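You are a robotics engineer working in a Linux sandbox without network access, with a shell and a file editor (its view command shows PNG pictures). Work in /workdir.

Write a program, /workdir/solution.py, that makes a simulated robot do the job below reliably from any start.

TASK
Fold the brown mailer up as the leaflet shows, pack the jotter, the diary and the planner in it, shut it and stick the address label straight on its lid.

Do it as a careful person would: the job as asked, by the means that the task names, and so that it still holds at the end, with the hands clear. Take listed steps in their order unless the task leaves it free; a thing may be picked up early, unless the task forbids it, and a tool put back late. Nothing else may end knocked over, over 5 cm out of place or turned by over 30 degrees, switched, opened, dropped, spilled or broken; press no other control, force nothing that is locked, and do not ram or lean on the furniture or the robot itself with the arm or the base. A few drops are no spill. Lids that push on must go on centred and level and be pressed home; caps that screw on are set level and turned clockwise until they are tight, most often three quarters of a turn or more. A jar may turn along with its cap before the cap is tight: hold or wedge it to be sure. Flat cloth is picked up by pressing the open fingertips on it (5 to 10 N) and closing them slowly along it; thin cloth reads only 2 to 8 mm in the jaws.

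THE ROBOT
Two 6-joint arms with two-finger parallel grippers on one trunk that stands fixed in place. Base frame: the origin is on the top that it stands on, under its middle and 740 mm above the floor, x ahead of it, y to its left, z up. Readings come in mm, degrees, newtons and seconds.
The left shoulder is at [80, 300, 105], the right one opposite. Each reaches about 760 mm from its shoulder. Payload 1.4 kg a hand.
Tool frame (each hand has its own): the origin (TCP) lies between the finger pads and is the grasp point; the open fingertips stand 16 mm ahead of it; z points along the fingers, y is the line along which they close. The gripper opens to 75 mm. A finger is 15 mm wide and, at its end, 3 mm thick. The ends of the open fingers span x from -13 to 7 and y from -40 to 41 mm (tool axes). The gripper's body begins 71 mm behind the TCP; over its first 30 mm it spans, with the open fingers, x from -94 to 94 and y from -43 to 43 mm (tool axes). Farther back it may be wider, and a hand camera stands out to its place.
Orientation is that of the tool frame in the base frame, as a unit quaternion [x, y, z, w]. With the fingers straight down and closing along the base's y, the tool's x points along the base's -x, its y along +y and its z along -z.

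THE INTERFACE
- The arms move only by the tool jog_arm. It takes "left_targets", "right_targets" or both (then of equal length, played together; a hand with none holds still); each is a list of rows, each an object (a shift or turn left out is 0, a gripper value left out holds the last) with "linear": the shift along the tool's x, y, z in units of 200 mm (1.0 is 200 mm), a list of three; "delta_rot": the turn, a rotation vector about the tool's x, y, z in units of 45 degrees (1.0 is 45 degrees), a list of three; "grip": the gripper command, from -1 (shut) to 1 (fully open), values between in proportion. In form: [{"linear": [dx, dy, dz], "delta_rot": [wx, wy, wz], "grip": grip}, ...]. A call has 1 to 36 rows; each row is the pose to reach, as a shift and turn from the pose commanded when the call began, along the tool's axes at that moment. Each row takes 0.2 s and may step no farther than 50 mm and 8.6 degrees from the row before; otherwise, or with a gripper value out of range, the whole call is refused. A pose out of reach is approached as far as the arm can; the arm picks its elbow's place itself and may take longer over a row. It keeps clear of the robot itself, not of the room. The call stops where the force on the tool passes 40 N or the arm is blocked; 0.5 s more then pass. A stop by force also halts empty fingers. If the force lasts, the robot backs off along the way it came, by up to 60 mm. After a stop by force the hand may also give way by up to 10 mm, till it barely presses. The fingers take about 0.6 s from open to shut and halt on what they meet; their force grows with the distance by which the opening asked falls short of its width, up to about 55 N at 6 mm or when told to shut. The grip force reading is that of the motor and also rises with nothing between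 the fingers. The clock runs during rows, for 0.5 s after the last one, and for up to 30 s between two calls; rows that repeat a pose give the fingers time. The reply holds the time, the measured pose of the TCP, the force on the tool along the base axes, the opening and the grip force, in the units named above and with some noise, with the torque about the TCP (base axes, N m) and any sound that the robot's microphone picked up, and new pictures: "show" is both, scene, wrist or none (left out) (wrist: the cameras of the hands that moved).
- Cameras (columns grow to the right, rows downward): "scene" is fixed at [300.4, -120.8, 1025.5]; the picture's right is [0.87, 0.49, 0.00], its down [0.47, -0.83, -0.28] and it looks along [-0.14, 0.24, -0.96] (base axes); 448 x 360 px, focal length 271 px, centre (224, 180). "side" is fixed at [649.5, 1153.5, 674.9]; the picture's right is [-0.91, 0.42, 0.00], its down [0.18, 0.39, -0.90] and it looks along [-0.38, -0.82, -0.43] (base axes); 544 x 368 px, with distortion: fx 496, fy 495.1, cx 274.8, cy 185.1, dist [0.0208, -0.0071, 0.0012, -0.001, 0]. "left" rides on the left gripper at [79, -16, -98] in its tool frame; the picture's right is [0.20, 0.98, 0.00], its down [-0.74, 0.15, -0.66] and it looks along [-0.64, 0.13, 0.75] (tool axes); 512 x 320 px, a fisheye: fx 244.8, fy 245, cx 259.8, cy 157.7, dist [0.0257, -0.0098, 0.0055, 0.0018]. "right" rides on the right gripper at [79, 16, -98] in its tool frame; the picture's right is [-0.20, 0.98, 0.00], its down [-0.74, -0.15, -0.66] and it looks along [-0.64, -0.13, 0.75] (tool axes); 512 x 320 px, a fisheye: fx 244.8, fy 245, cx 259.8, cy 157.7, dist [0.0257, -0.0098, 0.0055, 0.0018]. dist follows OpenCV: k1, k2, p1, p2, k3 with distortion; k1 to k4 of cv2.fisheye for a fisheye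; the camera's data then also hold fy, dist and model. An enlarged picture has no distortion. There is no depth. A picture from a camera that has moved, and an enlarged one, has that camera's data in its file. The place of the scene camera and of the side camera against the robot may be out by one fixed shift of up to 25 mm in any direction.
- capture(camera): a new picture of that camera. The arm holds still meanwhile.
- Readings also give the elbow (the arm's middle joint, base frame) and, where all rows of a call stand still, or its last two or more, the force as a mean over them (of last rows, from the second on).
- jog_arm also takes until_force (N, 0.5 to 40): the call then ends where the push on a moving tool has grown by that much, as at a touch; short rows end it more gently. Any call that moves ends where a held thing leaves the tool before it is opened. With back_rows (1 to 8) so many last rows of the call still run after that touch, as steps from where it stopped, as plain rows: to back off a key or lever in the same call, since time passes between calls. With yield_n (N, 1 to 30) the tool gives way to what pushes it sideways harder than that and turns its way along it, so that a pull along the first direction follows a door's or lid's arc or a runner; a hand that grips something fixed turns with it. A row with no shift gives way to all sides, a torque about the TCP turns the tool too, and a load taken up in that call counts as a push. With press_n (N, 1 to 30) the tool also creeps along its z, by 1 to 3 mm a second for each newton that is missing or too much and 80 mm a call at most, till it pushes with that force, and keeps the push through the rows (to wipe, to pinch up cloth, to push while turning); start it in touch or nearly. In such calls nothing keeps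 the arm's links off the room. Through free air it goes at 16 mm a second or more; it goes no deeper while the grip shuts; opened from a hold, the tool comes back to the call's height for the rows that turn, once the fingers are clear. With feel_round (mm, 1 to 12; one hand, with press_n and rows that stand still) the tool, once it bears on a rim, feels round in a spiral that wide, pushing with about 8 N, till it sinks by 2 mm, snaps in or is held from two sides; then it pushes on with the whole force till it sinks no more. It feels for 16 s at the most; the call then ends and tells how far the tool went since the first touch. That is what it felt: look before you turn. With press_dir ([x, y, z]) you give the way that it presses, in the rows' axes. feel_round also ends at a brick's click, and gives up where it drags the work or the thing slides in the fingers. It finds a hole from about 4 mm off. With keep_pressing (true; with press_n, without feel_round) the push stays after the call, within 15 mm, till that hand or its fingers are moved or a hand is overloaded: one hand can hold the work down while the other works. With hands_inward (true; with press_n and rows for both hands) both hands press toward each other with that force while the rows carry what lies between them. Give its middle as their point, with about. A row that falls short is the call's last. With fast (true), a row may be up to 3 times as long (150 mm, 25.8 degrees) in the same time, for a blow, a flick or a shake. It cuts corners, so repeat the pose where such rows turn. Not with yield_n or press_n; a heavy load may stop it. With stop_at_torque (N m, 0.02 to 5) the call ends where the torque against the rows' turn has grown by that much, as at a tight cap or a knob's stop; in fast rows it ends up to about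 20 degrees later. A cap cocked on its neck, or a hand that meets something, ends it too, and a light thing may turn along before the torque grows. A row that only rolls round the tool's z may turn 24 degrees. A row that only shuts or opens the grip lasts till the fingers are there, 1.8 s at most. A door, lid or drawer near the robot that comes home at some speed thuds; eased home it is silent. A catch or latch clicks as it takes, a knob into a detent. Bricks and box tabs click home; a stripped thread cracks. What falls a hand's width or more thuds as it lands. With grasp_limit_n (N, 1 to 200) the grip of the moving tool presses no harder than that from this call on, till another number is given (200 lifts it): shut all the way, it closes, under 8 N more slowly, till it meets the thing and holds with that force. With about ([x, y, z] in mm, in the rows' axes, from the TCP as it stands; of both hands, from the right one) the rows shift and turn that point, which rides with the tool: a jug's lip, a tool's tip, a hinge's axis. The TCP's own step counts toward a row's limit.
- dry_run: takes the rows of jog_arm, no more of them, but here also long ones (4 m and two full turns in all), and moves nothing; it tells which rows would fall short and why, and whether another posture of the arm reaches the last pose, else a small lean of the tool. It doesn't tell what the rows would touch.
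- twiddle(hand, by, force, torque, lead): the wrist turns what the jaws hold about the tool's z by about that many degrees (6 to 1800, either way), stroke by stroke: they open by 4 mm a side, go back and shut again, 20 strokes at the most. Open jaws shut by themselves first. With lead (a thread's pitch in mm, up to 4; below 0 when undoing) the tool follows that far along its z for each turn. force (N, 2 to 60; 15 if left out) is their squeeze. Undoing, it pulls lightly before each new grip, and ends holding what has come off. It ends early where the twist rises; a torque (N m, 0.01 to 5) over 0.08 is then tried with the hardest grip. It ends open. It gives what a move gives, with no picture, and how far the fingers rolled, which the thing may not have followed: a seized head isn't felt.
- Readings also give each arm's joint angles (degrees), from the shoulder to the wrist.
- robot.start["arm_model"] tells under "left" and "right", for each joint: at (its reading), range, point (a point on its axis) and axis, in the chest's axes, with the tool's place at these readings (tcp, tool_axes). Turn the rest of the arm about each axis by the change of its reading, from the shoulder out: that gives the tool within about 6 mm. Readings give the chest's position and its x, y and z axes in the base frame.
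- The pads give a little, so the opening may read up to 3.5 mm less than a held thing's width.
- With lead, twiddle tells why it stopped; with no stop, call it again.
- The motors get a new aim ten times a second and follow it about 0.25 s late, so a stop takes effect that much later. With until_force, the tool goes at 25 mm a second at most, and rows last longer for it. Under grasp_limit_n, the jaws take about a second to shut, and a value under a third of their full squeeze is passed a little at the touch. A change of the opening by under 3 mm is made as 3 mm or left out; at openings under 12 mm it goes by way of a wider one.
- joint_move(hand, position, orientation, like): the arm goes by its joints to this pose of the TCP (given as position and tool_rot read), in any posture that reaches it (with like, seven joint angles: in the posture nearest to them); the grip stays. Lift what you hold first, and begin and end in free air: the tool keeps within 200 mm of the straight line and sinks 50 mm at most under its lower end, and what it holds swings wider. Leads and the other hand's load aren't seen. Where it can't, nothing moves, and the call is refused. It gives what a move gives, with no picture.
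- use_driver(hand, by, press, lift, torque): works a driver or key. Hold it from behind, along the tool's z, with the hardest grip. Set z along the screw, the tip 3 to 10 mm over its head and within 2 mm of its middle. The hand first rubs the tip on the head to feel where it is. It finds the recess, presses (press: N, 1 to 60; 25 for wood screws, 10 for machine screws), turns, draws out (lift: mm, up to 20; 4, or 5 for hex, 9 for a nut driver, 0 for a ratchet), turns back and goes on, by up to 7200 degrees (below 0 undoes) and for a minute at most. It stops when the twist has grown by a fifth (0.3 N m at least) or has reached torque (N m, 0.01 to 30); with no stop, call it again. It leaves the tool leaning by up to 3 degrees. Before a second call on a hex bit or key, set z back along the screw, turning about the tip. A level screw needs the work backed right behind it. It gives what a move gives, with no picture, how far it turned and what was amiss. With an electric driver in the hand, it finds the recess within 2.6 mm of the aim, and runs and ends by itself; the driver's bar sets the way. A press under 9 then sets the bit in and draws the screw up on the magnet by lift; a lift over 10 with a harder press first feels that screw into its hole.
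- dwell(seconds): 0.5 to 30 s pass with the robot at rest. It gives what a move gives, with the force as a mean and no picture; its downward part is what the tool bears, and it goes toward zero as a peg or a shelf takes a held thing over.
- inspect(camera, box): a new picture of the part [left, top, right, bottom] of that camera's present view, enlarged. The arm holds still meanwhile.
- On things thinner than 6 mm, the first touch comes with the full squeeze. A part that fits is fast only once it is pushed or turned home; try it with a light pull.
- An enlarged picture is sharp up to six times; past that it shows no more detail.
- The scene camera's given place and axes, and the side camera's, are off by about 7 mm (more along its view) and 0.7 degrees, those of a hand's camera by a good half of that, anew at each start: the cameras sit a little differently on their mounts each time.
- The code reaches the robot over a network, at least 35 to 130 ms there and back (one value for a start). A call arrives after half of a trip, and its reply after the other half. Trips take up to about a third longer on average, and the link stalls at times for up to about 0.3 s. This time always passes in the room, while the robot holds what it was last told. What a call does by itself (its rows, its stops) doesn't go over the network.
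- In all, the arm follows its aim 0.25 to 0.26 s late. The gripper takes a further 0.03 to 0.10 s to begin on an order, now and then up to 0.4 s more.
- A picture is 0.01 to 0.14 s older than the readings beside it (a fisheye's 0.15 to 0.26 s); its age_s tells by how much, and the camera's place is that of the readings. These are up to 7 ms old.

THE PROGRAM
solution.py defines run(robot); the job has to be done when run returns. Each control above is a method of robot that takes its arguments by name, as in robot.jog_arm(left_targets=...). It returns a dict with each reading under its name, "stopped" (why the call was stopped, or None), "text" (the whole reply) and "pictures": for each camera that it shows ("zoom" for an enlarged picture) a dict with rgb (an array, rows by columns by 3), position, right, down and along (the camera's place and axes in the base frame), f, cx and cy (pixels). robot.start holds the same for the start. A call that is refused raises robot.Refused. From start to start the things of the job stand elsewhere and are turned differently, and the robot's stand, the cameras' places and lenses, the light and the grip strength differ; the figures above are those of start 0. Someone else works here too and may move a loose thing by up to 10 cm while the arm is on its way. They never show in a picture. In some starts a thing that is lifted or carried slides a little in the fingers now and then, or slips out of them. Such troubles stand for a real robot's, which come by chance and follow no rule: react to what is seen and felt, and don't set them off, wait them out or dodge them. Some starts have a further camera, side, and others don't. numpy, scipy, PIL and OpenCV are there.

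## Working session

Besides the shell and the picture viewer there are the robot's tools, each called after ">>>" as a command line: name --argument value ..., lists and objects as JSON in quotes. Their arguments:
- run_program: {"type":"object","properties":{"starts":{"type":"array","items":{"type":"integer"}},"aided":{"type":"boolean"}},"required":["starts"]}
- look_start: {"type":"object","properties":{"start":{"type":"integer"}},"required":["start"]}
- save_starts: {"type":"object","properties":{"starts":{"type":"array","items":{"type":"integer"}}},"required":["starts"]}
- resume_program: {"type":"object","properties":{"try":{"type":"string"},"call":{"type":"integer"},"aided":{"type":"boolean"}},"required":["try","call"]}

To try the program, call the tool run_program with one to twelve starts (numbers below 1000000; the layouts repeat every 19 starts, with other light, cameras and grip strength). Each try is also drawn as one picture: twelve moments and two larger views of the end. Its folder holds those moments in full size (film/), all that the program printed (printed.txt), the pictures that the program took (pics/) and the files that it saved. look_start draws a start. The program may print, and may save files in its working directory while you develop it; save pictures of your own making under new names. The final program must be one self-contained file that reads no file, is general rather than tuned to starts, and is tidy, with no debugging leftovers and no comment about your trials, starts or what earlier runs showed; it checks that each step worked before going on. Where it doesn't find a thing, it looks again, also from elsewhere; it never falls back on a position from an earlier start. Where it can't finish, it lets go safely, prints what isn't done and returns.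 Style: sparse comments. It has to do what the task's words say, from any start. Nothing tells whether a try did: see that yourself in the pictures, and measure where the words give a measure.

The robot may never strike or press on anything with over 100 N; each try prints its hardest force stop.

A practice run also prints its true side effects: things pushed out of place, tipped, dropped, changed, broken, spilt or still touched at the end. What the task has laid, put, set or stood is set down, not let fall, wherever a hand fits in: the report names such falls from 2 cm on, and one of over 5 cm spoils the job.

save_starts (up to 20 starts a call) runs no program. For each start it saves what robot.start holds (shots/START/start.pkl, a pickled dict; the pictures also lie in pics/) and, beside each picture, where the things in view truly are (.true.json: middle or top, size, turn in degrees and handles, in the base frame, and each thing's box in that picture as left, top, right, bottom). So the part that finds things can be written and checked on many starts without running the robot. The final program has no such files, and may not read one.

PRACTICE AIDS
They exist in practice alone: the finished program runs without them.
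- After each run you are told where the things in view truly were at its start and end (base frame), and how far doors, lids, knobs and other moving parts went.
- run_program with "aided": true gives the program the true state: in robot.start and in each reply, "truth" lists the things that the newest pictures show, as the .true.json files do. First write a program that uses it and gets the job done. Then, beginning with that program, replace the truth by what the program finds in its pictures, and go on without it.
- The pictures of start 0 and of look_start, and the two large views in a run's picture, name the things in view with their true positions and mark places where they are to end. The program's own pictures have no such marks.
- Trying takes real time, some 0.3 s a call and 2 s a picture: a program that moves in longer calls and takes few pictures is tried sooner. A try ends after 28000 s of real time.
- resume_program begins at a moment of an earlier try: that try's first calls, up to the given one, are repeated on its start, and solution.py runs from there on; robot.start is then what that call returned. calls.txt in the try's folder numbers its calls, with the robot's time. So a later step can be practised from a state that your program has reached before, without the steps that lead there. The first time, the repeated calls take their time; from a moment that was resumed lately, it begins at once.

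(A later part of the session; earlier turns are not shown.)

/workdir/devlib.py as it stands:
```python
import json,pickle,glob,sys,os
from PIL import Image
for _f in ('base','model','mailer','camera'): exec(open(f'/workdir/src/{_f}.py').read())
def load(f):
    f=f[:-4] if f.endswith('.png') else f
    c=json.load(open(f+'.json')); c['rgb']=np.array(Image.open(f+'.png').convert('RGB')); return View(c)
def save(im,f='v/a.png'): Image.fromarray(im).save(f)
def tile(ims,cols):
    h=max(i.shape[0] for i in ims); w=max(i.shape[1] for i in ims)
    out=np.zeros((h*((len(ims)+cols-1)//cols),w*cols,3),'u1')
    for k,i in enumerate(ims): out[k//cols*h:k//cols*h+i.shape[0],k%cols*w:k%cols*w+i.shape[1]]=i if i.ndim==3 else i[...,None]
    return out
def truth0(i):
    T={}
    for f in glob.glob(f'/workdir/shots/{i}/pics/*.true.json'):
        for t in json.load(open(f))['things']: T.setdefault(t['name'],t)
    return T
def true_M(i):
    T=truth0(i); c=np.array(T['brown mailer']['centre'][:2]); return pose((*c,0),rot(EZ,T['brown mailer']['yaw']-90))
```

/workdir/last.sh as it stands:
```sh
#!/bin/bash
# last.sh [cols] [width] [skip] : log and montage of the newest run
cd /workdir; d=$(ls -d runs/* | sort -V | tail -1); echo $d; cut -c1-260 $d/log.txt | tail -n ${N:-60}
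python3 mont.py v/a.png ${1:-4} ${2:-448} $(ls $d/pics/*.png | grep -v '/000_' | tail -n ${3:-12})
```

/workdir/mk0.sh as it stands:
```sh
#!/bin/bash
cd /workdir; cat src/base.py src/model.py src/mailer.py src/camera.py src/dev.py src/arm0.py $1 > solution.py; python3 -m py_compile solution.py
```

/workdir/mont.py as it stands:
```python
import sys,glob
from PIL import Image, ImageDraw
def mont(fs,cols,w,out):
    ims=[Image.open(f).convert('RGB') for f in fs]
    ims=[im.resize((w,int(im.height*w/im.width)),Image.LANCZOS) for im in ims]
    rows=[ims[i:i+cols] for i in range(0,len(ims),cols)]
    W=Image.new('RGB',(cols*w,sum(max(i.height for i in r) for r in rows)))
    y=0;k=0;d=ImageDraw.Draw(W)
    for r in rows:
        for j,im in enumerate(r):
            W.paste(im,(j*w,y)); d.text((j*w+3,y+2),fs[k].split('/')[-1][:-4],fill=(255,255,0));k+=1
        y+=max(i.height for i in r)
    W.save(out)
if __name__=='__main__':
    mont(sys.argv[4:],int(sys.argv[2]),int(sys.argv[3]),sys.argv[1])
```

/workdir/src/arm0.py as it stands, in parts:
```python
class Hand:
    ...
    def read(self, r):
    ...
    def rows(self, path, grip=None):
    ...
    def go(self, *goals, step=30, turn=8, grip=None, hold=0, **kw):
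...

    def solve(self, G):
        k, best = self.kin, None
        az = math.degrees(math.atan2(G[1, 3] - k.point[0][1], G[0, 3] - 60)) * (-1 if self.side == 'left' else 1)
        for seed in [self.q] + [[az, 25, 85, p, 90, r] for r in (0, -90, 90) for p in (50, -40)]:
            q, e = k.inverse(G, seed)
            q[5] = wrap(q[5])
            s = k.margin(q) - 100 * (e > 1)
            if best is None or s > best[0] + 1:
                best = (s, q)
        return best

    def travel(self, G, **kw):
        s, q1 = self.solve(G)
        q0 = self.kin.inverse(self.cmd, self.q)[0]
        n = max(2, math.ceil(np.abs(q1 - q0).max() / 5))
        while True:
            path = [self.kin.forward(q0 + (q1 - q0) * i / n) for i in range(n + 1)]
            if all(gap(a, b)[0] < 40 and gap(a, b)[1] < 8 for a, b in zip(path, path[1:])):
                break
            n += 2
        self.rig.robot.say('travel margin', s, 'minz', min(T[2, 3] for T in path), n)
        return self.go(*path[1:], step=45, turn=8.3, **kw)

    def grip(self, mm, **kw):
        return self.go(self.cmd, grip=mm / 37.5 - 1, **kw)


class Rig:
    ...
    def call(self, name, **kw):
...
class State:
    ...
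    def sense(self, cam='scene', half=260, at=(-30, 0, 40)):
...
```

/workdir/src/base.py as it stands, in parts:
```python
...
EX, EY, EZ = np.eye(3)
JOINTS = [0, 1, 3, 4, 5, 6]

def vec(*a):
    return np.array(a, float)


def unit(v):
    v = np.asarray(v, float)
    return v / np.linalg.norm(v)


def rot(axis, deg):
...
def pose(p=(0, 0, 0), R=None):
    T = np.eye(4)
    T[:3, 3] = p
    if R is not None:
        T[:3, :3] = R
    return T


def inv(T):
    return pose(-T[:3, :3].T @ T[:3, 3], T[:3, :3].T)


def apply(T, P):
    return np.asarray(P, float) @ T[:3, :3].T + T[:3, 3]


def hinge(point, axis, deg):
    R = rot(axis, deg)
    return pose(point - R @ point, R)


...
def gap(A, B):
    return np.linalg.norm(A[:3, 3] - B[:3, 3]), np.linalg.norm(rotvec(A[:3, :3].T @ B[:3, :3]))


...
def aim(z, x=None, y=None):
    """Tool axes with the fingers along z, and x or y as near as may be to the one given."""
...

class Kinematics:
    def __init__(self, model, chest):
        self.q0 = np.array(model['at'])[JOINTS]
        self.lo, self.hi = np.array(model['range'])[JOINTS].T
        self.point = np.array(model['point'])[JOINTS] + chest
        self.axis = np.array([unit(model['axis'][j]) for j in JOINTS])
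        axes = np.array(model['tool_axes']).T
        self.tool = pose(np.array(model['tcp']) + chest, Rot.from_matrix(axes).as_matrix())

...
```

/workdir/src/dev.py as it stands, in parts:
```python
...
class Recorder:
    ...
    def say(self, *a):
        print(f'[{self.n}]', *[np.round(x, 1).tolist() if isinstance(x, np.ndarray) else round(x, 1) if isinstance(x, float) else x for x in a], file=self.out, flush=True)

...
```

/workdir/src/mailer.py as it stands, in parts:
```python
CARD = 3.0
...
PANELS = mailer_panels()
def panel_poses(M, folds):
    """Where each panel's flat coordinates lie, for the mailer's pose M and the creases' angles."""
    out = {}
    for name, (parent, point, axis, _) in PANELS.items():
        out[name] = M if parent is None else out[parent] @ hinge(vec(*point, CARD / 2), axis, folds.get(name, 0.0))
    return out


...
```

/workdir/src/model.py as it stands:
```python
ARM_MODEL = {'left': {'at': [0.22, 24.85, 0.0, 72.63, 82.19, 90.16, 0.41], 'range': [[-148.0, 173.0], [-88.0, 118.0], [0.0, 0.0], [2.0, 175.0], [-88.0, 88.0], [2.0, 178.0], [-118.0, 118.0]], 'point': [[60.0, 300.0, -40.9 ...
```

>>> resume_program --try "014_start9" --call 16 --aided true

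```text
start 9: the program ran to its end; ended at 175 s after 63 calls; force stops 0; side effects: none; picture: runs/015_start9/film.png
truly, at the start (base frame, mm): brown mailer middle [257.0, 202.0, 2.0], turned 94.0 degrees; jotter middle [284.0, -107.0, 8.0], turned 90.0 degrees; brown mailer inside top [253.0, 202.0, 3.0], turned 94.0 degrees; diary middle [173.0, -138.0, 8.0], turned 80.0 degrees; planner middle [7.0, -160.0, 8.0], turned 92.0 degrees; address label middle [253.0, 509.0, 75.0], turned 85.0 degrees; brown mailer right front ear middle [338.0, 330.0, 2.0], turned to -0.0 degrees (shut 90.0, open 0.0); brown mailer front wall middle [348.0, 209.0, 2.0], turned to -0.0 degrees (shut 90.0, open 0.0); brown mailer right outer wall middle [247.0, 333.0, 2.0], turned to -0.0 degrees (shut 90.0, open 0.0); brown mailer right wall top middle [244.0, 369.0, 2.0], turned to 0.0 degrees (shut 90.0, open 0.0); spare roller middle [208.0, -300.0, 17.0], turned 90.0 degrees; brown mailer right inner wall middle [241.0, 404.0, 2.0], turned to 0.0 degrees (shut 90.0, open 0.0); brown mailer left front ear middle [357.0, 89.0, 2.0], turned to -0.0 degrees (shut 90.0, open 0.0); brown mailer right back ear middle [158.0, 316.0, 2.0], turned to 0.0 degrees (shut 90.0, open 0.0); brown mailer back wall middle [166.0, 195.0, 2.0], turned to -0.0 degrees (shut 90.0, open 0.0); brown mailer left outer wall middle [267.0, 72.0, 2.0], turned to -0.0 degrees (shut 90.0, open 0.0)
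truly, at the end (base frame, mm): brown mailer middle [233.0, 194.0, 2.0], turned 96.0 degrees; jotter middle [284.0, -107.0, 8.0], turned 90.0 degrees; brown mailer inside top [229.0, 194.0, 3.0], turned 96.0 degrees; diary middle [173.0, -138.0, 8.0], turned 80.0 degrees; planner middle [7.0, -160.0, 8.0], turned 92.0 degrees; address label middle [253.0, 509.0, 75.0], turned 85.0 degrees; brown mailer front wall middle [297.0, 201.0, 33.0], turned to 80.5 degrees (shut 90.0, open 0.0); brown mailer right front ear middle [284.0, 322.0, 32.0], turned to -1.3 degrees (shut 90.0, open 0.0); brown mailer right outer wall middle [219.0, 324.0, 2.0], turned to 0.2 degrees (shut 90.0, open 0.0); brown mailer back wall middle [142.0, 184.0, 2.0], turned to -0.0 degrees (shut 90.0, open 0.0); brown mailer right wall top middle [215.0, 360.0, 2.0], turned to 0.0 degrees (shut 90.0, open 0.0); brown mailer left front ear middle [311.0, 81.0, 32.0], turned to -1.3 degrees (shut 90.0, open 0.0); brown mailer right back ear middle [130.0, 304.0, 2.0], turned to 0.5 degrees (shut 90.0, open 0.0); brown mailer right inner wall middle [211.0, 395.0, 2.0], turned to -0.0 degrees (shut 90.0, open 0.0); brown mailer left outer wall middle [248.0, 64.0, 2.0], turned to 0.0 degrees (shut 90.0, open 0.0); brown mailer left inner wall middle [256.0, -7.0, 2.0], turned to 0.1 degrees (shut 90.0, open 0.0)
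truly, parts that move: brown mailer right front ear turns from 90 (shut) to 0 (open) degrees: -0 at the start, -3.1 to -0 on the way, -1.3 at the end; brown mailer front wall turns from 90 (shut) to 0 (open) degrees: -0 at the start, -0 to 136.9 on the way, 80.5 at the end; brown mailer right outer wall turns from 90 (shut) to 0 (open) degrees: -0 at the start, -0 to 0.6 on the way, 0.2 at the end; brown mailer right wall top turns from 90 (shut) to 0 (open) degrees: 0 at the start, 0 to 0 on the way, 0 at the end; brown mailer right inner wall turns from 90 (shut) to 0 (open) degrees: 0 at the start, 0 to 0 on the way, -0 at the end; brown mailer left front ear turns from 90 (shut) to 0 (open) degrees: -0 at the start, -3 to -0 on the way, -1.3 at the end; brown mailer right back ear turns from 90 (shut) to 0 (open) degrees: 0 at the start, 0 to 0.6 on the way, 0.5 at the end; brown mailer back wall turns from 90 (shut) to 0 (open) degrees: -0 at the start, -0.2 to 0.5 on the way, -0 at the end
```

```bash
cd /workdir && N=100 ./last.sh 4 400 12 | grep -v "o 7[45]"
```

```text
runs/015_start9
[3] travel margin 10.9 minz 54.3 23
[5] zoom scene M[243, 199, 2] yaw93 tilt0 FW=63
[5] [(2.577866214936634, array([ 1.42408903, 28.05333187, 96.45144291, 85.42213379, 87.79213464,
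       93.82990206])), (21.61618155790427, array([  3.38707586,  -4.5273234 , 127.10806517,  57.42014547,
        90.00285085,  96.38381844])), (-10.816586293781626, array([ 23.33058658, -98.81658629, 183.44706773,  38.15876428,
       112.59287483, 103.89513869]))]
[5] travel margin -3.3 minz 92.3 19
[8] jog_a l 32.4 [317.7, 243.1, 43.6] F [0.8, 0.5, 0.3] M [-4.0, 1.0, -1.0] q [2.0, 23.0, 101.0, 81.0, 88.0, 94.0] o 2.2 
[9] jog_a l 35.5 [285.1, 240.0, 44.7] F [1.2, 1.0, 3.5] M [6.0, 12.0, -5.0] q [7.0, -27.0, 147.0, 41.0, 93.0, 99.0] o 2.2 
[10] zoom scene M[244, 198, 2] yaw93 tilt0 FW=110
[11] jog_a l 38.2 [314.2, 242.0, 44.8] F [-3.7, -0.8, 0.9] M [-2.0, 0.0, 1.0] q [2.0, 17.0, 107.0, 76.0, 88.0, 95.0] o 2.2 
[14] zoom scene M[244, 196, 2] yaw93 tilt0 FW=63
[14] travel margin -3.4 minz 92.3 2
[17] jog_a l 44.5 [318.0, 238.9, 43.0] F [-0.5, 0.1, 0.1] M [-2.0, -2.0, -7.0] q [2.0, 23.0, 101.0, 81.0, 88.0, 95.0] o 2.2 
[18] jog_a l 48.0 [279.5, 237.5, 41.3] F [-1.1, 0.3, 5.4] M [4.0, 3.0, -2.0] q [10.0, -39.0, 157.0, 33.0, 96.0, 102.0] o 2.2 
[19] zoom scene M[245, 197, 2] yaw94 tilt0 FW=120
[20] jog_a l 50.7 [307.6, 239.1, 45.8] F [-1.7, -0.5, 0.7] M [4.0, 8.0, 0.0] q [3.0, 6.0, 117.0, 66.0, 89.0, 96.0] o 2.2 
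[23] zoom scene M[245, 196, 2] yaw94 tilt0 FW=66
[23] travel margin -2.4 minz 92.6 4
[26] jog_a l 57.3 [317.8, 242.2, 44.0] F [0.0, 0.1, 0.8] M [-8.0, -1.0, -8.0] q [2.0, 22.0, 102.0, 80.0, 88.0, 95.0] o 2.2 
[27] jog_a l 60.7 [279.2, 238.3, 41.8] F [-2.0, 0.9, 5.7] M [3.0, 19.0, -3.0] q [10.0, -39.0, 156.0, 33.0, 97.0, 102.0] o 2.2 
[29] zoom scene M[246, 196, 2] yaw94 tilt0 FW=120
[30] jog_a l 83.9 [308.6, 239.7, 46.4] F [-2.2, -1.5, 1.8] M [21.0, 0.0, -6.0] q [3.0, 6.0, 117.0, 67.0, 89.0, 97.0] o 2.2 
[33] zoom scene M[247, 194, 2] yaw94 tilt0 FW=70
[33] travel margin 1.4 minz 93.9 3
[36] jog_a l 90.2 [317.4, 239.2, 46.0] F [0.8, -0.4, 0.4] M [-1.0, -3.0, -2.0] q [2.0, 18.0, 106.0, 77.0, 88.0, 96.0] o 2.2 
[37] jog_a l 94.1 [272.0, 235.9, 33.9] F [-0.3, -0.5, 3.6] M [22.0, 20.0, 7.0] q [18.0, -58.0, 170.0, 24.0, 105.0, 105.0] o 2.2 
[38] zoom scene M[249, 194, 2] yaw94 tilt0 FW=135 RFE=-1 LFE=-1
[39] jog_a l 96.8 [301.6, 238.0, 47.9] F [-2.0, -1.1, 3.5] M [26.0, 4.0, 3.0] q [5.0, -9.0, 131.0, 53.0, 91.0, 99.0] o 2.2 
[42] zoom scene M[250, 194, 2] yaw94 tilt0 FW=75 RFE=-1 LFE=-1
[42] travel margin 5.7 minz 95.0 5
[45] jog_a l 103.7 [316.7, 238.3, 44.5] F [-0.1, -0.2, 0.5] M [4.0, 2.0, -2.0] q [3.0, 13.0, 111.0, 71.0, 88.0, 96.0] o 2.2 
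[46] jog_a l 107.3 [272.5, 235.7, 32.3] F [0.5, -0.2, 1.7] M [15.0, 20.0, 6.0] q [18.0, -61.0, 173.0, 22.0, 106.0, 105.0] o 2.2 {'left hand out of rea': 'row 15 (row 15: joint 3 at its end (1 is at the shoulder); s'}
[47] zoom scene M[249, 195, 3] yaw94 tilt1 FW=137 RFE=-3 LFE=-2 LOW=-1
[48] jog_a l 108.1 [272.5, 235.7, 32.3] F [-0.2, -0.8, 1.6] M [12.0, 20.0, 9.0] q [18.0, -61.0, 173.0, 22.0, 106.0, 105.0] o 2.2 {'left hand out of rea': 'row 1 (row 1: joint 3 at its end (1 is at the shoulder); sho'}
[51] zoom scene M[239, 194, 2] yaw95 tilt0 FW=78 RFE=-1 LFE=-1
[51] travel margin 8.5 minz 92.3 14
[54] jog_a l 116.8 [302.6, 239.3, 46.9] F [0.1, 0.0, 0.4] M [-2.0, 3.0, -3.0] q [3.0, 7.0, 117.0, 68.0, 88.0, 98.0] o 2.2 
[55] jog_a l 120.2 [263.2, 236.7, 33.6] F [-0.2, -1.9, 2.2] M [19.0, 20.0, 4.0] q [21.0, -63.0, 172.0, 29.0, 108.0, 109.0] o 2.2 {'left hand out of rea': "row 14 (row 14: the arm would meet the robot's body; short b"}
[57] zoom scene M[242, 194, 2] yaw95 tilt0 FW=136 RFE=-2 LFE=-2
[58] jog_a l 141.6 [263.3, 236.7, 33.5] F [0.6, -1.1, 2.2] M [16.0, 23.0, 4.0] q [21.0, -63.0, 172.0, 29.0, 108.0, 109.0] o 2.2 {'left hand out of rea': "row 1 (row 1: the arm would meet the robot's body; short by "}
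[61] zoom scene M[233, 194, 2] yaw96 tilt0 FW=80 RFE=-1 LFE=-1
[63] zoom scene M[233, 194, 2] yaw96 tilt0 FW=80 RFE=-1 LFE=-1
```

```bash
cd /workdir
cat > src/kin.py <<'E'
class Kinematics:
    """One arm: a turn, three pitch joints, a side swing and a roll. Poses and angles may be stacked."""

    def __init__(self, model, chest):
        at = np.array(model['at'])[JOINTS]
        self.lo, self.hi = np.array(model['range'])[JOINTS].T
        self.square = vec(0, 0, 90, 90, 90, 0)
        T, points, axes = np.eye(4), [], []
        for j, change in zip(JOINTS, self.square - at):
            point, axis = model['point'][j] + chest, unit(model['axis'][j])
            points.append(apply(T, point))
            axes.append(T[:3, :3] @ axis)
            T = T @ hinge(point, axis, change)
        tcp = apply(T, model['tcp'] + chest)
        self.foot = vec(*points[0][:2], 0)
        self.sign = np.sign([axes[0][2], axes[4][0], axes[5][2]])
        wrist = vec(points[5][0], points[5][1], points[4][2])
        corners = [complex(p[0] - self.foot[0], p[2]) for p in (*points[1:4], wrist)]
        self.shoulder, self.links = corners[0], np.diff(corners)
        self.wrist = DOWN @ (wrist - tcp)

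    def skeleton(self, q):
        """Shoulder, elbow, pitch joint and wrist."""
        d = np.radians(np.asarray(q, float) - self.square)
        steps = self.links * np.exp(-1j * np.cumsum(d[..., 1:4], -1))
        c = self.shoulder + np.cumsum(np.concatenate([0 * steps[..., :1], steps], -1), -1)
        az = self.sign[0] * d[..., :1]
        return self.foot + np.stack([c.real * np.cos(az), c.real * np.sin(az), c.imag], -1)

    def forward(self, q):
        d = np.asarray(q, float) - self.square
        R = rot(EZ, self.sign[0] * d[0]) @ rot(EY, d[1:4].sum()) @ rot(EX, self.sign[1] * d[4]) @ rot(EZ, self.sign[2] * d[5]) @ DOWN
        return pose(self.skeleton(q)[3] - R @ self.wrist, R)

    def inverse(self, T):
        """Joint angles, and how many degrees they are from the nearest limit (below 0: out of reach)."""
        T = np.asarray(T)
        w = T[..., :3, 3] + T[..., :3, :3] @ self.wrist - self.foot
        az = np.arctan2(w[..., 1], w[..., 0])
        R = T[..., :3, :3] @ DOWN
        c, s = np.cos(az)[..., None], np.sin(az)[..., None]
        x, y, z = c * R[..., 0, :] + s * R[..., 1, :], c * R[..., 1, :] - s * R[..., 0, :], R[..., 2, :]
        pitch, swing, roll = np.arctan2(x[..., 2], z[..., 2]), -np.arcsin(np.clip(y[..., 2], -1, 1)), np.arctan2(y[..., 0], y[..., 1])
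        span = np.hypot(w[..., 0], w[..., 1]) + 1j * w[..., 2] - self.links[2] * np.exp(-1j * pitch) - self.shoulder
        a, b, reach = *np.abs(self.links[:2]), np.abs(span)
        upper = np.angle(span) + np.arccos(np.clip((a * a + reach ** 2 - b * b) / (2 * a * reach), -1, 1))
        fore = np.angle(span - a * np.exp(1j * upper))
        first, second = np.angle(self.links[0]) - upper, np.angle(self.links[1]) - fore
        d = np.stack([self.sign[0] * az, first, second - first, pitch - second, self.sign[1] * swing, self.sign[2] * roll], -1)
        q = self.square + np.degrees(d)
        return q, np.minimum(np.minimum(q - self.lo, self.hi - q).min(-1), (a + b - 6 - reach) / 2)
E
python3 - <<'E'
s=open('src/base.py').read()
i=s.index('class Kinematics')
open('src/oldkin.py','w').write(s[i:].replace('Kinematics','OldKin'))
s=s[:i].rstrip()+'\n'
s=s.replace("JOINTS = [0, 1, 3, 4, 5, 6]","DOWN = np.diag([-1.0, 1.0, -1.0])\nJOINTS = [0, 1, 3, 4, 5, 6]")
open('src/base.py','w').write(s)
E
sed -i "s/('base','model','mailer','camera')/('base','kin','model','mailer','camera')/" devlib.py
python3 - <<'E'
exec(open('devlib.py').read())
log=pickle.load(open('runs/015_start9/log.pkl','rb'))+pickle.load(open('runs/014_start9/log.pkl','rb'))
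for side in ('left','right'):
    k=Kinematics(ARM_MODEL[side],vec(0,0,105)); print(k.foot,k.sign,k.shoulder,k.links.round(1),k.wrist.round(1))
    e=[]
    for n,kw,r in log:
        if side+'_position' in r:
            q=np.array(r[side+'_joint angles'])[JOINTS]; T=pose(r[side+'_position'],Rot.from_quat(r[side+'_tool_rot']).as_matrix())
            e.append([*gap(k.forward(q),T),np.abs(k.inverse(k.forward(q))[0]-q).max()])
    print(np.max(e,0))
for i in range(19):
    s=pickle.load(open(f'shots/{i}/start.pkl','rb')); k=Kinematics(s['arm_model']['left'],np.array(s['chest position'])); k2=Kinematics(s['arm_model']['right'],np.array(s['chest position']))
    print(i,s['chest position'],k.foot.round(1),k2.foot.round(1),k.links.round(1),k.wrist.round(1),s['left_position'])
E
```

```text
[ 60. 300.   0.] [-1.  1.  1.] (20.000236536841896+105j) [  0.+264.1j 245. +59.9j  -0. -73.9j] [-4.410e+01 -1.000e-01 -1.663e+02]
[7.88630425e-01 1.74727909e-01 4.97379915e-14]
[  60. -300.    0.] [ 1. -1. -1.] (20.00022721829734+105j) [ 0.00e+00+264.j   2.45e+02 +60.1j -1.00e-01 -74.j ] [ -44.    -0.  -166.3]
[7.21498099e-01 2.25494093e-01 8.52651283e-14]
0 [0.1, 0.0, 105.0] [ 60.1 300.    0. ] [  60.1 -300.     0. ] [  0.+264.1j 245. +59.9j   0. -73.9j] [ -44.1    0.  -166.3] [398.6, 297.9, 124.9]
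1 [0.1, -0.0, 104.9] [ 60.1 300.    0. ] [  60.1 -300.     0. ] [  0.+264.1j 245. +59.9j  -0. -73.9j] [-4.410e+01 -1.000e-01 -1.663e+02] [399.1, 299.2, 131.7]
2 [0.1, -0.1, 105.0] [ 60.1 299.9   0. ] [  60.1 -300.1    0. ] [-0.00e+00+264.1j  2.45e+02 +60.j   1.00e-01 -74.j ] [ -44.     0.  -166.3] [400.1, 297.4, 111.4]
3 [-0.2, -0.1, 104.9] [ 59.8 299.9   0. ] [  59.8 -300.1    0. ] [ -0.+264.j 245. +60.j  -0. -74.j] [ -43.9    0.  -166.3] [398.5, 297.8, 131.0]
4 [-0.1, 0.0, 104.8] [ 59.9 300.    0. ] [  59.9 -300.     0. ] [ -0.+264.j  245. +60.j    0. -73.9j] [ -43.9    0.  -166.4] [399.7, 297.7, 116.7]
5 [-0.2, 0.0, 104.9] [ 59.8 300.    0. ] [  59.8 -300.     0. ] [ -0.+264.j  245. +60.1j   0. -74.1j] [ -44.     0.  -166.3] [399.1, 297.8, 126.0]
6 [0.1, -0.0, 104.9] [ 60.1 300.    0. ] [  60.1 -300.     0. ] [ -0.+264.j 245. +60.j  -0. -74.j] [ -44.    -0.  -166.3] [398.8, 297.9, 122.4]
7 [-0.2, -0.1, 105.1] [ 59.8 299.9   0. ] [  59.8 -300.1    0. ] [ -0.+264.j 245. +60.j   0. -74.j] [ -44.     0.  -166.3] [399.9, 298.1, 112.8]
8 [0.2, -0.0, 104.9] [ 60.2 300.    0. ] [  60.2 -300.     0. ] [ 0.00e+00+264.j   2.45e+02 +59.9j -1.00e-01 -74.j ] [-4.400e+01 -1.000e-01 -1.663e+02] [398.9, 297.6, 120.9]
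9 [-0.2, -0.2, 105.2] [ 59.8 299.8   0. ] [  59.8 -300.2    0. ] [ -0.+264.j  245. +60.j    0. -74.1j] [ -44.     0.  -166.3] [398.2, 297.8, 131.7]
10 [0.1, 0.2, 105.0] [ 60.1 300.2   0. ] [  60.1 -299.8    0. ] [-0.000e+00+264.j   2.451e+02 +59.9j -1.000e-01 -74.j ] [ -44.    -0.  -166.3] [398.0, 297.5, 131.6]
11 [0.0, 0.0, 105.1] [ 60. 300.   0.] [  60. -300.    0.] [-0.00e+00+264.j   2.45e+02 +60.j   1.00e-01 -73.9j] [ -44.1   -0.  -166.3] [399.4, 297.5, 115.0]
12 [0.1, 0.1, 105.0] [ 60.1 300.1   0. ] [  60.1 -299.9    0. ] [  0. +264.1j 244.9 +60.j    0.  -74.j ] [-4.390e+01  1.000e-01 -1.663e+02] [398.0, 297.8, 136.2]
13 [0.0, -0.1, 105.0] [ 60.  299.9   0. ] [  60.  -300.1    0. ] [-1.00e-01+264.1j  2.45e+02 +60.j   0.00e+00 -74.j ] [-4.400e+01 -1.000e-01 -1.663e+02] [399.4, 298.0, 116.5]
14 [-0.2, -0.1, 104.8] [ 59.8 299.9   0. ] [  59.8 -300.1    0. ] [-1.00e-01+264.j  2.45e+02 +60.j  1.00e-01 -74.j] [ -44.1   -0.  -166.3] [398.4, 298.0, 131.2]
15 [0.3, -0.0, 104.8] [ 60.3 300.    0. ] [  60.3 -300.     0. ] [  0.+264.j  245. +60.1j  -0. -74.1j] [-4.400e+01  1.000e-01 -1.663e+02] [399.0, 297.9, 121.2]
16 [0.1, -0.0, 105.2] [ 60.1 300.    0. ] [  60.1 -300.     0. ] [-1.000e-01+264.j  2.451e+02 +60.j -0.000e+00 -74.j] [ -44.    -0.  -166.3] [399.0, 298.0, 130.7]
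17 [0.1, -0.0, 105.0] [ 60.1 300.    0. ] [  60.1 -300.     0. ] [-0.000e+00+264.1j  2.449e+02 +60.j   1.000e-01 -74.j ] [ -44.     0.  -166.3] [398.2, 298.1, 132.0]
18 [-0.0, -0.1, 105.1] [ 60.  299.9   0. ] [  60.  -300.1    0. ] [-0.000e+00+264.j  2.451e+02 +60.j -1.000e-01 -74.j] [ -44.     0.  -166.3] [397.5, 297.6, 131.4]
```

```bash
cd /workdir && cat > src/clear.py <<'E'
def line(a, b, n):
    return np.linspace(np.array(a, float), np.array(b, float), n)


def finger_balls():
    """One finger as balls (x, y from its inner face, z, radius), in tool axes."""
    rows = []
    for z, back, thick in ((14, -8, 3), (7, -12, 4), (0, -17, 5), (-9, -25, 7), (-19, -35, 10), (-29, -47, 13),
                           (-40, -66, 18), (-51, -92, 25)):
        r = min(thick / 2, 5)
        for y in {r, thick - r}:
            rows.append(line((5 - r, y, z, r), (back + r, y, z, r), 2 + int(-back / 10)))
    return np.vstack(rows)


FINGER = finger_balls()


def hand_balls(side, opening):
    """The fingers first, then the body, the motor and the camera."""
    s = -1 if side == 'left' else 1
    half = max(46, opening / 2 + 32) - 13
    parts = [FINGER * (1, k, 1, 1) + (0, k * opening / 2, 0, 0) for k in (1, -1)]
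    parts += [line((x, -half, -71, 13), (x, half, -71, 13), 8) for x in np.linspace(-81, -5, 7)]
    parts += [line((-44, 0, -100, 31), (-44, 0, -166, 33), 4), line((-14, 0, -120, 6), (78, 16 * s, -108, 6), 9),
              [(86, 17 * s, -105, 16)]]
    return np.vstack(parts)


def moved(T, balls):
    return np.concatenate([balls[:, :3] @ np.swapaxes(T[..., :3, :3], -1, -2) + T[..., None, :3, 3],
                           np.broadcast_to(balls[:, 3:], T.shape[:-2] + balls[:, 3:].shape)], -1)


def arm_balls(kin, q):
    p = kin.skeleton(q)
    t = np.linspace(0, 1, 8)[:, None]
    parts = [p[..., i, None, :] + u * (p[..., i + 1, None, :] - p[..., i, None, :]) for i, u in ((0, t), (1, t), (2, t[3::4]))]
    points = np.concatenate(parts, -2)
    return np.concatenate([points, np.full(points.shape[:-1] + (1,), 40.0)], -1)


class Prism:
    """A convex outline, raised from low to high in the frame T."""

    def __init__(self, T, outline, low, high):
        hull = cv2.convexHull(np.array(outline, np.float32))[:, 0].astype(float)
        sides = np.roll(hull, -1, 0) - hull
        normals = sides[:, ::-1] * (1, -1) / np.linalg.norm(sides, axis=1)[:, None]
        self.normals = np.vstack([np.c_[normals, np.zeros(len(hull))], EZ, -EZ]) @ T[:3, :3].T
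        self.offsets = np.r_[(normals * hull).sum(1), high, -low] + self.normals @ T[:3, 3]

    def distance(self, balls):
        d = balls[..., :3] @ self.normals.T - self.offsets
        side, face = d[..., :-2].max(-1), d[..., -2:].max(-1)
        return np.hypot(np.maximum(side, 0), np.maximum(face, 0)) + np.minimum(np.maximum(side, face), 0) - balls[..., 3]


def box(T, x, y, low, high):
    return Prism(T, [(-x, -y), (x, -y), (x, y), (-x, y)], low, high)


def post(p, r, high):
    return Prism(pose((*p[:2], 0)), [(r * math.cos(a), r * math.sin(a)) for a in np.arange(8) * math.pi / 4], 0, high)


def mailer_prisms(M, folds):
    return {name: Prism(T, PANELS[name][3], 0, CARD) for name, T in panel_poses(M, folds).items()}


def ball_gap(a, b):
    d = np.linalg.norm(a[..., :, None, :3] - b[..., None, :, :3], axis=-1) - a[..., :, None, 3] - b[..., None, :, 3]
    return d.min((-1, -2))
E
cat > design.py <<'E'
exec(open('/workdir/devlib.py').read()); exec(open('/workdir/src/clear.py').read())
np.set_printoptions(precision=1,suppress=True,linewidth=200)
KIN={s[0]:Kinematics(ARM_MODEL[s],vec(0,0,105)) for s in ('left','right')}
SIDE={'l':'left','r':'right'}
NF=2*len(FINGER)
def toward(az,lean,roll=0): return rot(EZ,az)@rot(EY,-lean)@DOWN@rot(EZ,roll)
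def tip(p,R,at=(-2,0,16)): return pose(np.asarray(p,float)-R@np.asarray(at,float),R)
def shift(T,d): return pose(T[:3,3]+d,T[:3,:3])
def Mpose(x,y,yaw): return pose((x,y,0),rot(EZ,yaw))
def balls(h,T,w):
    q,m=KIN[h].inverse(T)
    return np.vstack([moved(T,hand_balls(SIDE[h],w)),arm_balls(KIN[h],q)]),q,m
def check(h,T,w,M,folds,touch=(),edge=1000,other=None,show=True,tag=''):
    b,q,m=balls(h,T,w)
    P=mailer_prisms(M,folds); P['table']=box(pose((edge-1000,0,0)),1000,1000,-40,0); P['pole']=post((0,0),18,1500)
    out={}
    for n,p in P.items():
        d=p.distance(b if n!='table' else b[:-18])
        if n in touch: d=d[NF:]
        out[n]=(d.min(),int(d.argmin())+(NF if n in touch else 0))
    if other is not None: out['other']=(ball_gap(b,balls(*other)[0]),-1)
    nb=len(hand_balls('left',0))
    def part(i): return '' if i<0 else 'fing' if i<NF else 'body' if i<NF+56 else 'motor' if i<NF+60 else 'cam' if i<nb else 'arm'
    near=sorted(out.items(),key=lambda kv:kv[1][0])[:3]
    if show: print(tag,f'm={m:.0f}',np.round(q).astype(int),' '.join(f'{n}:{d:.0f}({part(i)})' for n,(d,i) in near if d<25))
    return m,near[0][1][0]
def draw(M,folds,hands,views=((200,30),(90,5),(0,89)),size=520,span=620,edge=350):
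    ims=[]
    for az,el in views:
        a=-rot(EZ,az)@rot(EY,-el)@EX; r=unit(np.cross(a,EZ)); d=np.cross(a,r); c=M[:3,3]+(0,0,80); k=size/span
        pr=lambda P:(np.stack([(P-c)@r,(P-c)@d],-1)*k+size/2)
        im=np.full((size,size,3),235,'u1'); items=[]
        cv2.polylines(im,[pr(np.array([(edge,-600,0),(edge,600,0),(-100,600,0),(-100,-600,0)])).astype('i4')],True,(0,0,0))
        for n,T in panel_poses(M,folds).items():
            P=apply(T,[(*p,1.5) for p in PANELS[n][3]]); items.append((P.mean(0)@a,'p',P,abs(T[:3,2]@unit((.3,.5,.8)))))
        for h,T,w in hands:
            for b in balls(h,T,w)[0]: items.append((b[:3]@a,'b',b,h))
        for _,t,P,x in sorted(items,key=lambda i:-i[0]):
            if t=='p':
                cv2.fillPoly(im,[pr(P).astype('i4')],tuple(int(v*(.6+.4*x)) for v in (220,170,110))); cv2.polylines(im,[pr(P).astype('i4')],True,(60,40,0))
            else:
                u=tuple(pr(P[:3]).astype(int).tolist()); col=(90,110,200) if x=='l' else (200,90,90)
                cv2.circle(im,u,max(1,int(P[3]*k)),col,-1 if P[3]<35 else 1); cv2.circle(im,u,max(1,int(P[3]*k)),(40,40,40),1) if P[3]>10 else 0
        ims.append(im)
    return ims
E
python3 - <<'E'
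exec(open('design.py').read())
M=Mpose(233,194,6)
F={'front':88}
# holder: left on the front wall, + end
for ym in (40,70):
 for az in (160,180,200,220):
  for s in (1,-1):
    G=panel_poses(M,F)['front']@pose((100,ym,1.5),aim(rot(EZ,az)@EX,y=s*EZ))
    check('l',G,3,M,F,touch=('front','front ear+'),tag=f'{ym} {az} {s}')
E
```

```text
40 160 1 m=3 [ 18   1 122  67 107 115] base:24(fing)
40 160 -1 m=22 [ 33  13 116  66 104 -50] front:2(body) front ear-:22(body) base:23(fing)
40 180 1 m=18 [  4  -5 129  58  90 100] base:24(fing)
40 180 -1 m=30 [ 23   1 123  58  89 -61] base:24(fing)
40 200 1 m=32 [-10  -3 133  53  70  86] front:11(body) front ear+:11(body) base:23(fing)
40 200 -1 m=34 [ 11  -6 128  54  70 -72] base:24(fing)
40 220 1 m=36 [-20   6 135  52  52  72] front ear+:-10(body) front:1(body) outer+:18(fing)
40 220 -1 m=31 [ -3  -6 132  54  50 -87] front ear+:17(cam) front:21(body)
70 160 1 m=10 [ 11  -2 125  65 109 108] base:24(fing)
70 160 -1 m=25 [ 28   9 120  63 105 -55] front:2(body) base:23(fing)
70 180 1 m=26 [ -4  -6 129  59  90  92] base:24(fing)
70 180 -1 m=30 [ 17  -2 125  58  89 -67] base:24(fing)
70 200 1 m=32 [-17  -2 132  56  71  78] front:20(body) front ear+:20(body) base:23(fing)
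70 200 -1 m=32 [  3  -7 129  56  70 -80] base:24(fing)
70 220 1 m=31 [-27  10 132  57  54  63] front ear+:3(body) front:14(body) top+:18(fing)
70 220 -1 m=22 [-11  -4 130  60  50 -96] front:21(body) front ear+:24(body)
```

```bash
cd /workdir && python3 - <<'E'
s=open('src/arm0.py').read()
i=s.index('    def solve(self, G):'); j=s.index('    def travel(')
s=s[:i]+'''    def solve(self, G):
        q, m = self.kin.inverse(G)
        return round(float(m)), q

'''+s[j:]
s=s.replace("q0 = self.kin.inverse(self.cmd, self.q)[0]","q0 = self.kin.inverse(self.cmd)[0]")
s=s.replace("    def grip(self, mm, **kw):",'''    def play(self, path, widths, **kw):
        rows = self.rows(path)
        for row, w in zip(rows, widths):
            row['grip'] = float(np.clip(w / 37.5 - 1, -1, 1))
        r = self.rig.call('jog_arm', **{self.side + '_targets': rows}, **kw)
        self.cmd = self.T.copy() if r['stopped'] else path[-1]
        return r

    def grip(self, mm, **kw):''')
open('src/arm0.py','w').write(s)
E
sed -i 's#src/base.py src/model.py#src/base.py src/kin.py src/model.py#' mk0.sh
cat > exp/e7.py <<'E'
def main(rig, L, R, say):
    S = State(rig, pose((233, 194, 0), rot(EZ, 6)))
    S.sense()
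    M = S.M
    F = (-2, 0, 16)
    G0 = pose((102, 50, 1.5), aim(rot(EZ, 195) @ EX, y=-EZ))
    G = lambda a: panel_poses(M, {'front': a})['front'] @ G0
    L.go(shift(L.cmd, (0, 0, 30)))
    L.travel(shift(G(82), (0, 0, 65)))
    L.go(G(82), hold=1)
    L.grip(0, hold=3)
    L.go(shift(G(89), (0, 0, -3)), hold=1)
    S.sense()
    M = S.M
    def shot():
        S.sense(half=150, at=(20, -100, 40))
        say('tip', apply(inv(S.M), apply(R.T, F)))
    Rr = toward(90, 55, 90)
    if Rr[0, 0] < 0:
        Rr = toward(90, 55, -90)
    ear = lambda a: M @ tip(apply(panel_poses(np.eye(4), {'front': 90, 'front ear-': a})['front ear-'], (92, -95 - 38, -4)), Rr, F)
    R.grip(0)
    R.travel(shift(ear(-25), (0, 0, 70)))
    R.go(ear(-25))
    shot()
    R.go(*[ear(a) for a in range(-10, 91, 10)], hold=1)
    shot()
    R.go(*[ear(a) for a in range(100, 156, 10)], hold=1)
    shot()
    rig.call('dwell', seconds=5)
    R.go(*[ear(a) for a in range(140, 39, -20)], hold=1)
    R.go(shift(R.cmd, (0, -30, 60)))
    shot()
E
./mk0.sh exp/e7.py; tail -3 runs/015_start9/calls.txt
```

```text
77 143.9 s inspect
78 174.5 s dwell
79 174.6 s inspect
```

>>> resume_program --try "015_start9" --call 76 --aided true

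```text
start 9: the program ran to its end; ended at 177 s after 22 calls; force stops 0; side effects: order front is still touched; order left front ear is still touched; picture: runs/016_start9/film.png
truly, at the start (base frame, mm): brown mailer middle [257.0, 202.0, 2.0], turned 94.0 degrees; jotter middle [284.0, -107.0, 8.0], turned 90.0 degrees; brown mailer inside top [253.0, 202.0, 3.0], turned 94.0 degrees; diary middle [173.0, -138.0, 8.0], turned 80.0 degrees; planner middle [7.0, -160.0, 8.0], turned 92.0 degrees; address label middle [253.0, 509.0, 75.0], turned 85.0 degrees; brown mailer right front ear middle [338.0, 330.0, 2.0], turned to -0.0 degrees (shut 90.0, open 0.0); brown mailer front wall middle [348.0, 209.0, 2.0], turned to -0.0 degrees (shut 90.0, open 0.0); brown mailer right outer wall middle [247.0, 333.0, 2.0], turned to -0.0 degrees (shut 90.0, open 0.0); brown mailer right wall top middle [244.0, 369.0, 2.0], turned to 0.0 degrees (shut 90.0, open 0.0); spare roller middle [208.0, -300.0, 17.0], turned 90.0 degrees; brown mailer right inner wall middle [241.0, 404.0, 2.0], turned to 0.0 degrees (shut 90.0, open 0.0); brown mailer left front ear middle [357.0, 89.0, 2.0], turned to -0.0 degrees (shut 90.0, open 0.0); brown mailer right back ear middle [158.0, 316.0, 2.0], turned to 0.0 degrees (shut 90.0, open 0.0); brown mailer back wall middle [166.0, 195.0, 2.0], turned to -0.0 degrees (shut 90.0, open 0.0); brown mailer left outer wall middle [267.0, 72.0, 2.0], turned to -0.0 degrees (shut 90.0, open 0.0)
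truly, at the end (base frame, mm): brown mailer middle [218.0, 210.0, 2.0], turned 93.0 degrees; jotter middle [284.0, -107.0, 8.0], turned 90.0 degrees; brown mailer inside top [214.0, 209.0, 3.0], turned 93.0 degrees; diary middle [173.0, -138.0, 8.0], turned 80.0 degrees; planner middle [7.0, -160.0, 8.0], turned 92.0 degrees; address label middle [253.0, 509.0, 75.0], turned 85.0 degrees; brown mailer left front ear middle [270.0, 95.0, 33.0], turned to 31.9 degrees (shut 90.0, open 0.0); brown mailer front wall middle [278.0, 213.0, 34.0], turned to 87.4 degrees (shut 90.0, open 0.0); brown mailer right front ear middle [273.0, 334.0, 33.0], turned to -1.2 degrees (shut 90.0, open 0.0); brown mailer left outer wall middle [224.0, 79.0, 2.0], turned to 0.2 degrees (shut 90.0, open 0.0); brown mailer left wall top middle [226.0, 43.0, 2.0], turned to 0.0 degrees (shut 90.0, open 0.0); brown mailer right outer wall middle [211.0, 340.0, 2.0], turned to 0.1 degrees (shut 90.0, open 0.0); brown mailer left inner wall middle [227.0, 8.0, 2.0], turned to 0.1 degrees (shut 90.0, open 0.0); brown mailer right wall top middle [210.0, 376.0, 2.0], turned to 0.0 degrees (shut 90.0, open 0.0); brown mailer left back ear middle [133.0, 84.0, 2.0], turned to 0.2 degrees (shut 90.0, open 0.0); brown mailer back wall middle [126.0, 205.0, 2.0], turned to -0.1 degrees (shut 90.0, open 0.0)
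truly, parts that move: brown mailer right front ear turns from 90 (shut) to 0 (open) degrees: -0 at the start, -3.1 to -0 on the way, -1.2 at the end; brown mailer front wall turns from 90 (shut) to 0 (open) degrees: -0 at the start, -0 to 136.9 on the way, 87.4 at the end; brown mailer right outer wall turns from 90 (shut) to 0 (open) degrees: -0 at the start, -0 to 0.6 on the way, 0.1 at the end; brown mailer right wall top turns from 90 (shut) to 0 (open) degrees: 0 at the start, 0 to 0 on the way, 0 at the end; brown mailer right inner wall turns from 90 (shut) to 0 (open) degrees: 0 at the start, 0 to 0 on the way, -0 at the end; brown mailer left front ear turns from 90 (shut) to 0 (open) degrees: -0 at the start, -70.4 to 31.9 on the way, 31.9 at the end; brown mailer right back ear turns from 90 (shut) to 0 (open) degrees: 0 at the start, 0 to 0.6 on the way, 0.5 at the end; brown mailer back wall turns from 90 (shut) to 0 (open) degrees: -0 at the start, -0.1 to 0.5 on the way, -0.1 at the end
```

```bash
cd /workdir && N=100 ./last.sh 3 448 6
```

```text
runs/016_start9
[3] zoom scene M[233, 194, 2] yaw96 tilt0 FW=80 RFE=-1 LFE=-1
[4] jog_a l 144.9 [263.4, 235.4, 123.7] F [-0.9, 1.1, -2.4] M [-5.0, -4.0, 0.0] q [21.0, -60.0, 151.0, 47.0, 108.0, 109.0] o 75.0 
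[4] travel margin 12 minz 109.1 37
[5] jog_a l 152.6 [287.1, 252.9, 108.3] F [-2.9, -0.4, -1.0] M [4.0, -5.0, 0.0] q [10.0, -3.0, 111.0, 74.0, 75.0, -68.0] o 75.0 
[6] jog_a l 153.4 [292.1, 251.8, 106.4] F [-1.8, 0.0, -0.8] M [3.0, 1.0, 0.0] q [10.0, -2.0, 110.0, 76.0, 74.0, -73.0] o 75.0 
[7] jog_a l 154.8 [292.3, 250.2, 43.1] F [1.7, 0.8, 1.3] M [2.0, 4.0, -2.0] q [10.0, 1.0, 121.0, 61.0, 74.0, -73.0] o 75.0 
[8] jog_a l 156.7 [291.6, 249.8, 42.3] F [-1.2, 0.2, 0.4] M [-2.0, 3.0, -3.0] q [10.0, 2.0, 121.0, 61.0, 73.0, -73.0] o 2.2 
[9] jog_a l 157.7 [287.0, 249.7, 42.0] F [2.0, -0.2, 11.9] M [14.0, 8.0, 0.0] q [12.0, -6.0, 128.0, 54.0, 76.0, -71.0] o 2.2 
[10] zoom scene M[233, 194, 2] yaw97 tilt0 FW=89 RFE=-1 LFE=-1
[11] jog_a r 159.1 [331.8, -153.5, 118.5] F [-0.8, -0.2, 0.0] M [2.0, 0.0, -3.0] q [29.0, 19.0, 84.0, 78.0, 92.0, -0.0] o 0.0 
[11] travel margin -11 minz 74.9 26
[12] jog_a r 164.7 [343.5, 50.0, 102.6] F [1.7, 1.0, 0.7] M [-4.0, 4.0, -3.0] q [42.0, 8.0, 118.0, 17.0, 52.0, -117.0] o 0.0 {'right hand out of re': 'row 25 (row 25: joint 6 at its end (1 is at the shoulder); s'}
[13] jog_a r 165.5 [341.6, 52.3, 99.9] F [-3.2, -2.1, 0.3] M [-1.0, -2.0, -5.0] q [42.0, 8.0, 119.0, 16.0, 52.0, -118.0] o 0.0 {'right hand out of re': 'row 1 (row 1: joint 6 at its end (1 is at the shoulder); sho'}
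[14] zoom scene M[233, 194, 2] yaw97 tilt0 FW=89 RFE=-1 LFE=-1
[14] tip [89.2, -141.0, 90.2]
[15] jog_a r 166.3 [339.8, 53.4, 96.4] F [0.9, -0.4, 0.9] M [-3.0, -1.0, 4.0] q [42.0, 8.0, 120.0, 14.0, 52.0, -117.0] o 0.0 {'right hand out of re': 'row 1 (row 1: joint 6 at its end (1 is at the shoulder); sho'}
[16] zoom scene M[233, 194, 2] yaw97 tilt0 FW=89 RFE=-1 LFE=-1
[16] tip [87.6, -139.7, 86.8]
[17] jog_a r 169.0 [311.1, 127.5, 75.3] F [2.5, -11.9, 12.4] M [-15.0, 11.0, 3.0] q [55.0, 16.0, 128.0, -19.0, 64.0, -118.0] o 0.0 
[18] zoom scene M[227, 211, 2] yaw97 tilt0 LFE=-70 FW=89 RFE=-1
[18] tip [73.9, -79.4, 66.8]
[20] jog_a r 176.0 [286.2, 102.2, 77.5] F [4.9, 6.5, 2.8] M [12.0, -4.0, -14.0] q [54.0, 10.0, 136.0, -22.0, 59.0, -119.0] o 0.0 {'right hand out of re': 'row 4 (row 4: joint 6 at its end (1 is at the shoulder); sho'}
[21] jog_a r 176.9 [277.8, 85.2, 75.9] F [2.0, 2.2, 0.1] M [9.0, -6.0, -4.0] q [53.0, 6.0, 136.0, -12.0, 57.0, -119.0] o 0.0 {'right hand out of re': 'row 2 (row 2: joint 6 at its end (1 is at the shoulder); sho'}
[22] zoom scene M[218, 210, 2] yaw93 tilt0 LFE=32 FW=87 RFE=-1
[22] tip [51.1, -114.4, 67.1]
```

```bash
cd /workdir && cat > exp/roll_lib.py <<'E'
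def ear_pose(end, s, a, R, r=38, h=33):
    name = end + ' ear' + '+-'[s < 0]
    x = (59 + h) * (1 if end == 'front' else -1)
    T = panel_poses(np.eye(4), {end: 90, name: a})[name]
    return tip(apply(T, (x, s * (95 + r), -4)), R, (-2, 0, 16))


def side_axes(s, lean, camera, pitch=0):
    """Fingers pointing inward, the jaws in the plane of the roll; camera toward the front (1) or back (-1)."""
    return rot(EX, -s * lean) @ rot(EY, pitch) @ aim(-EZ, x=camera * EX)


def roll_pose(s, inner, lean, w, camera, x, pitch=0):
    """inner: (u, z) of the inner finger's tip."""
    R = side_axes(s, lean, camera, pitch)
    k = -s * np.sign(R[1, 1])
    return tip((x, s * (98 + inner[0]), inner[1]), R, (-2, k * w / 2, 16))


def roll_path(phi, rho=42):
    c, n = math.cos(math.radians(phi)), math.sin(math.radians(phi))
    crease = vec(-6.5 * min(1, phi / 180), 66.8)
    I = crease + rho * vec(-n, c) + 1.5 * vec(c, n)
    O = vec(1.5, np.interp(phi, (45, 90, 135, 180), (45, 42, 33, 66.8 - rho)))
    d = I - O
    return I, math.degrees(math.atan2(d[1], -d[0])), float(np.linalg.norm(d))
E
python3 - <<'E'
exec(open('design.py').read()); exec(open('exp/roll_lib.py').read())
M=Mpose(233,194,7); F={'front':89}
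GL=panel_poses(M,F)['front']@pose((102,50,1.5),aim(rot(EZ,195)@EX,y=-EZ)); other=('l',GL,3)
for a in (-25,0,45,90,120,150):
    check('r',M@ear_pose('front',-1,a,toward(90,35,0)),0,M,{**F,'front ear-':a},other=other,tag=f'ear {a}')
F['front ear-']=80
for u,z,l in ((150,20,62),(105,20,62),(75,75,55),(0,105,50)):
    a=math.degrees(math.atan2(z,u))+10
    check('r',M@roll_pose(-1,(u,z),l,0,-1,-10),0,M,{**F,'outer-':min(a,90)},other=other,tag=f'raise {u}')
for phi in (30,45,70,90,110,135,160,180):
    I,l,w=roll_path(phi)
    check('r',M@roll_pose(-1,I,min(l,58),w,-1,-10),w,M,{**F,'outer-':90,'top-':phi/2,'inner-':phi/2},other=other,tag=f'phi {phi} {I} {l:.0f} {w:.0f}')
E
```

```text
ear -25 m=51 [ 48  27  92  37  64 -43] front ear-:-4(fing) front:25(fing)
ear 0 m=53 [ 49  23  97  35  65 -42] front ear-:-2(fing)
ear 45 m=57 [ 53  20 102  31  66 -39] front ear-:-2(fing)
ear 90 m=58 [ 57  21 100  30  68 -35] front ear-:-0(fing)
ear 120 m=57 [ 58  25  96  31  69 -33] front ear-:-0(fing) other:22() front:23(fing)
ear 150 m=51 [ 58  29  89  33  69 -33] front ear-:-0(fing) other:6() front:11(fing)
raise 150 m=29 [ 20  12 140   5  31  26] table:18(fing)
raise 105 m=33 [ 29  14 141  -9  35  40] inner-:5(fing) table:18(fing)
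raise 75 m=42 [ 36   5 129  11  44  44] inner-:16(fing)
raise 0 m=53 [ 48  10 113  19  55  54] inner-:-2(fing)
phi 30 [-20.8 103.9] 69 63 m=47 [ 47  13 124  -2  49  58] inner-:-2(fing) outer-:12(fing) front ear-:12(fing)
phi 45 [-30.3  97.6] 59 61 m=48 [ 48  15 123  -4  50  59] inner-:-3(fing) outer-:2(fing) front ear-:7(fing)
phi 70 [-41.5  82.6] 42 58 m=60 [ 52  18 108  21  62  54] inner-:-2(fing) outer-:1(fing) front ear-:6(fing)
phi 90 [-45.2  68.3] 29 54 m=49 [56 24 94 39 71 53] inner-:-2(fing) outer-:1(fing) front ear-:5(fing)
phi 110 [-44.   53.8] 19 48 m=37 [59 31 82 51 78 53] inner-:-3(fing) outer-:1(fing) front ear-:2(fing)
phi 135 [-35.6  38.2] 8 37 m=22 [61 40 68 66 85 54] inner-:-2(fing) outer-:0(fing) front ear-:1(fing)
phi 160 [-21.6  27.8] -1 23 m=10 [63 48 55 78 91 56] front ear-:-1(fing) outer-:-1(fing) inner-:-0(fing)
phi 180 [-8.  24.8] 0 10 m=14 [62 45 61 74 90 55] front ear-:-4(fing) outer-:-0(fing) inner-:-0(fing)
```

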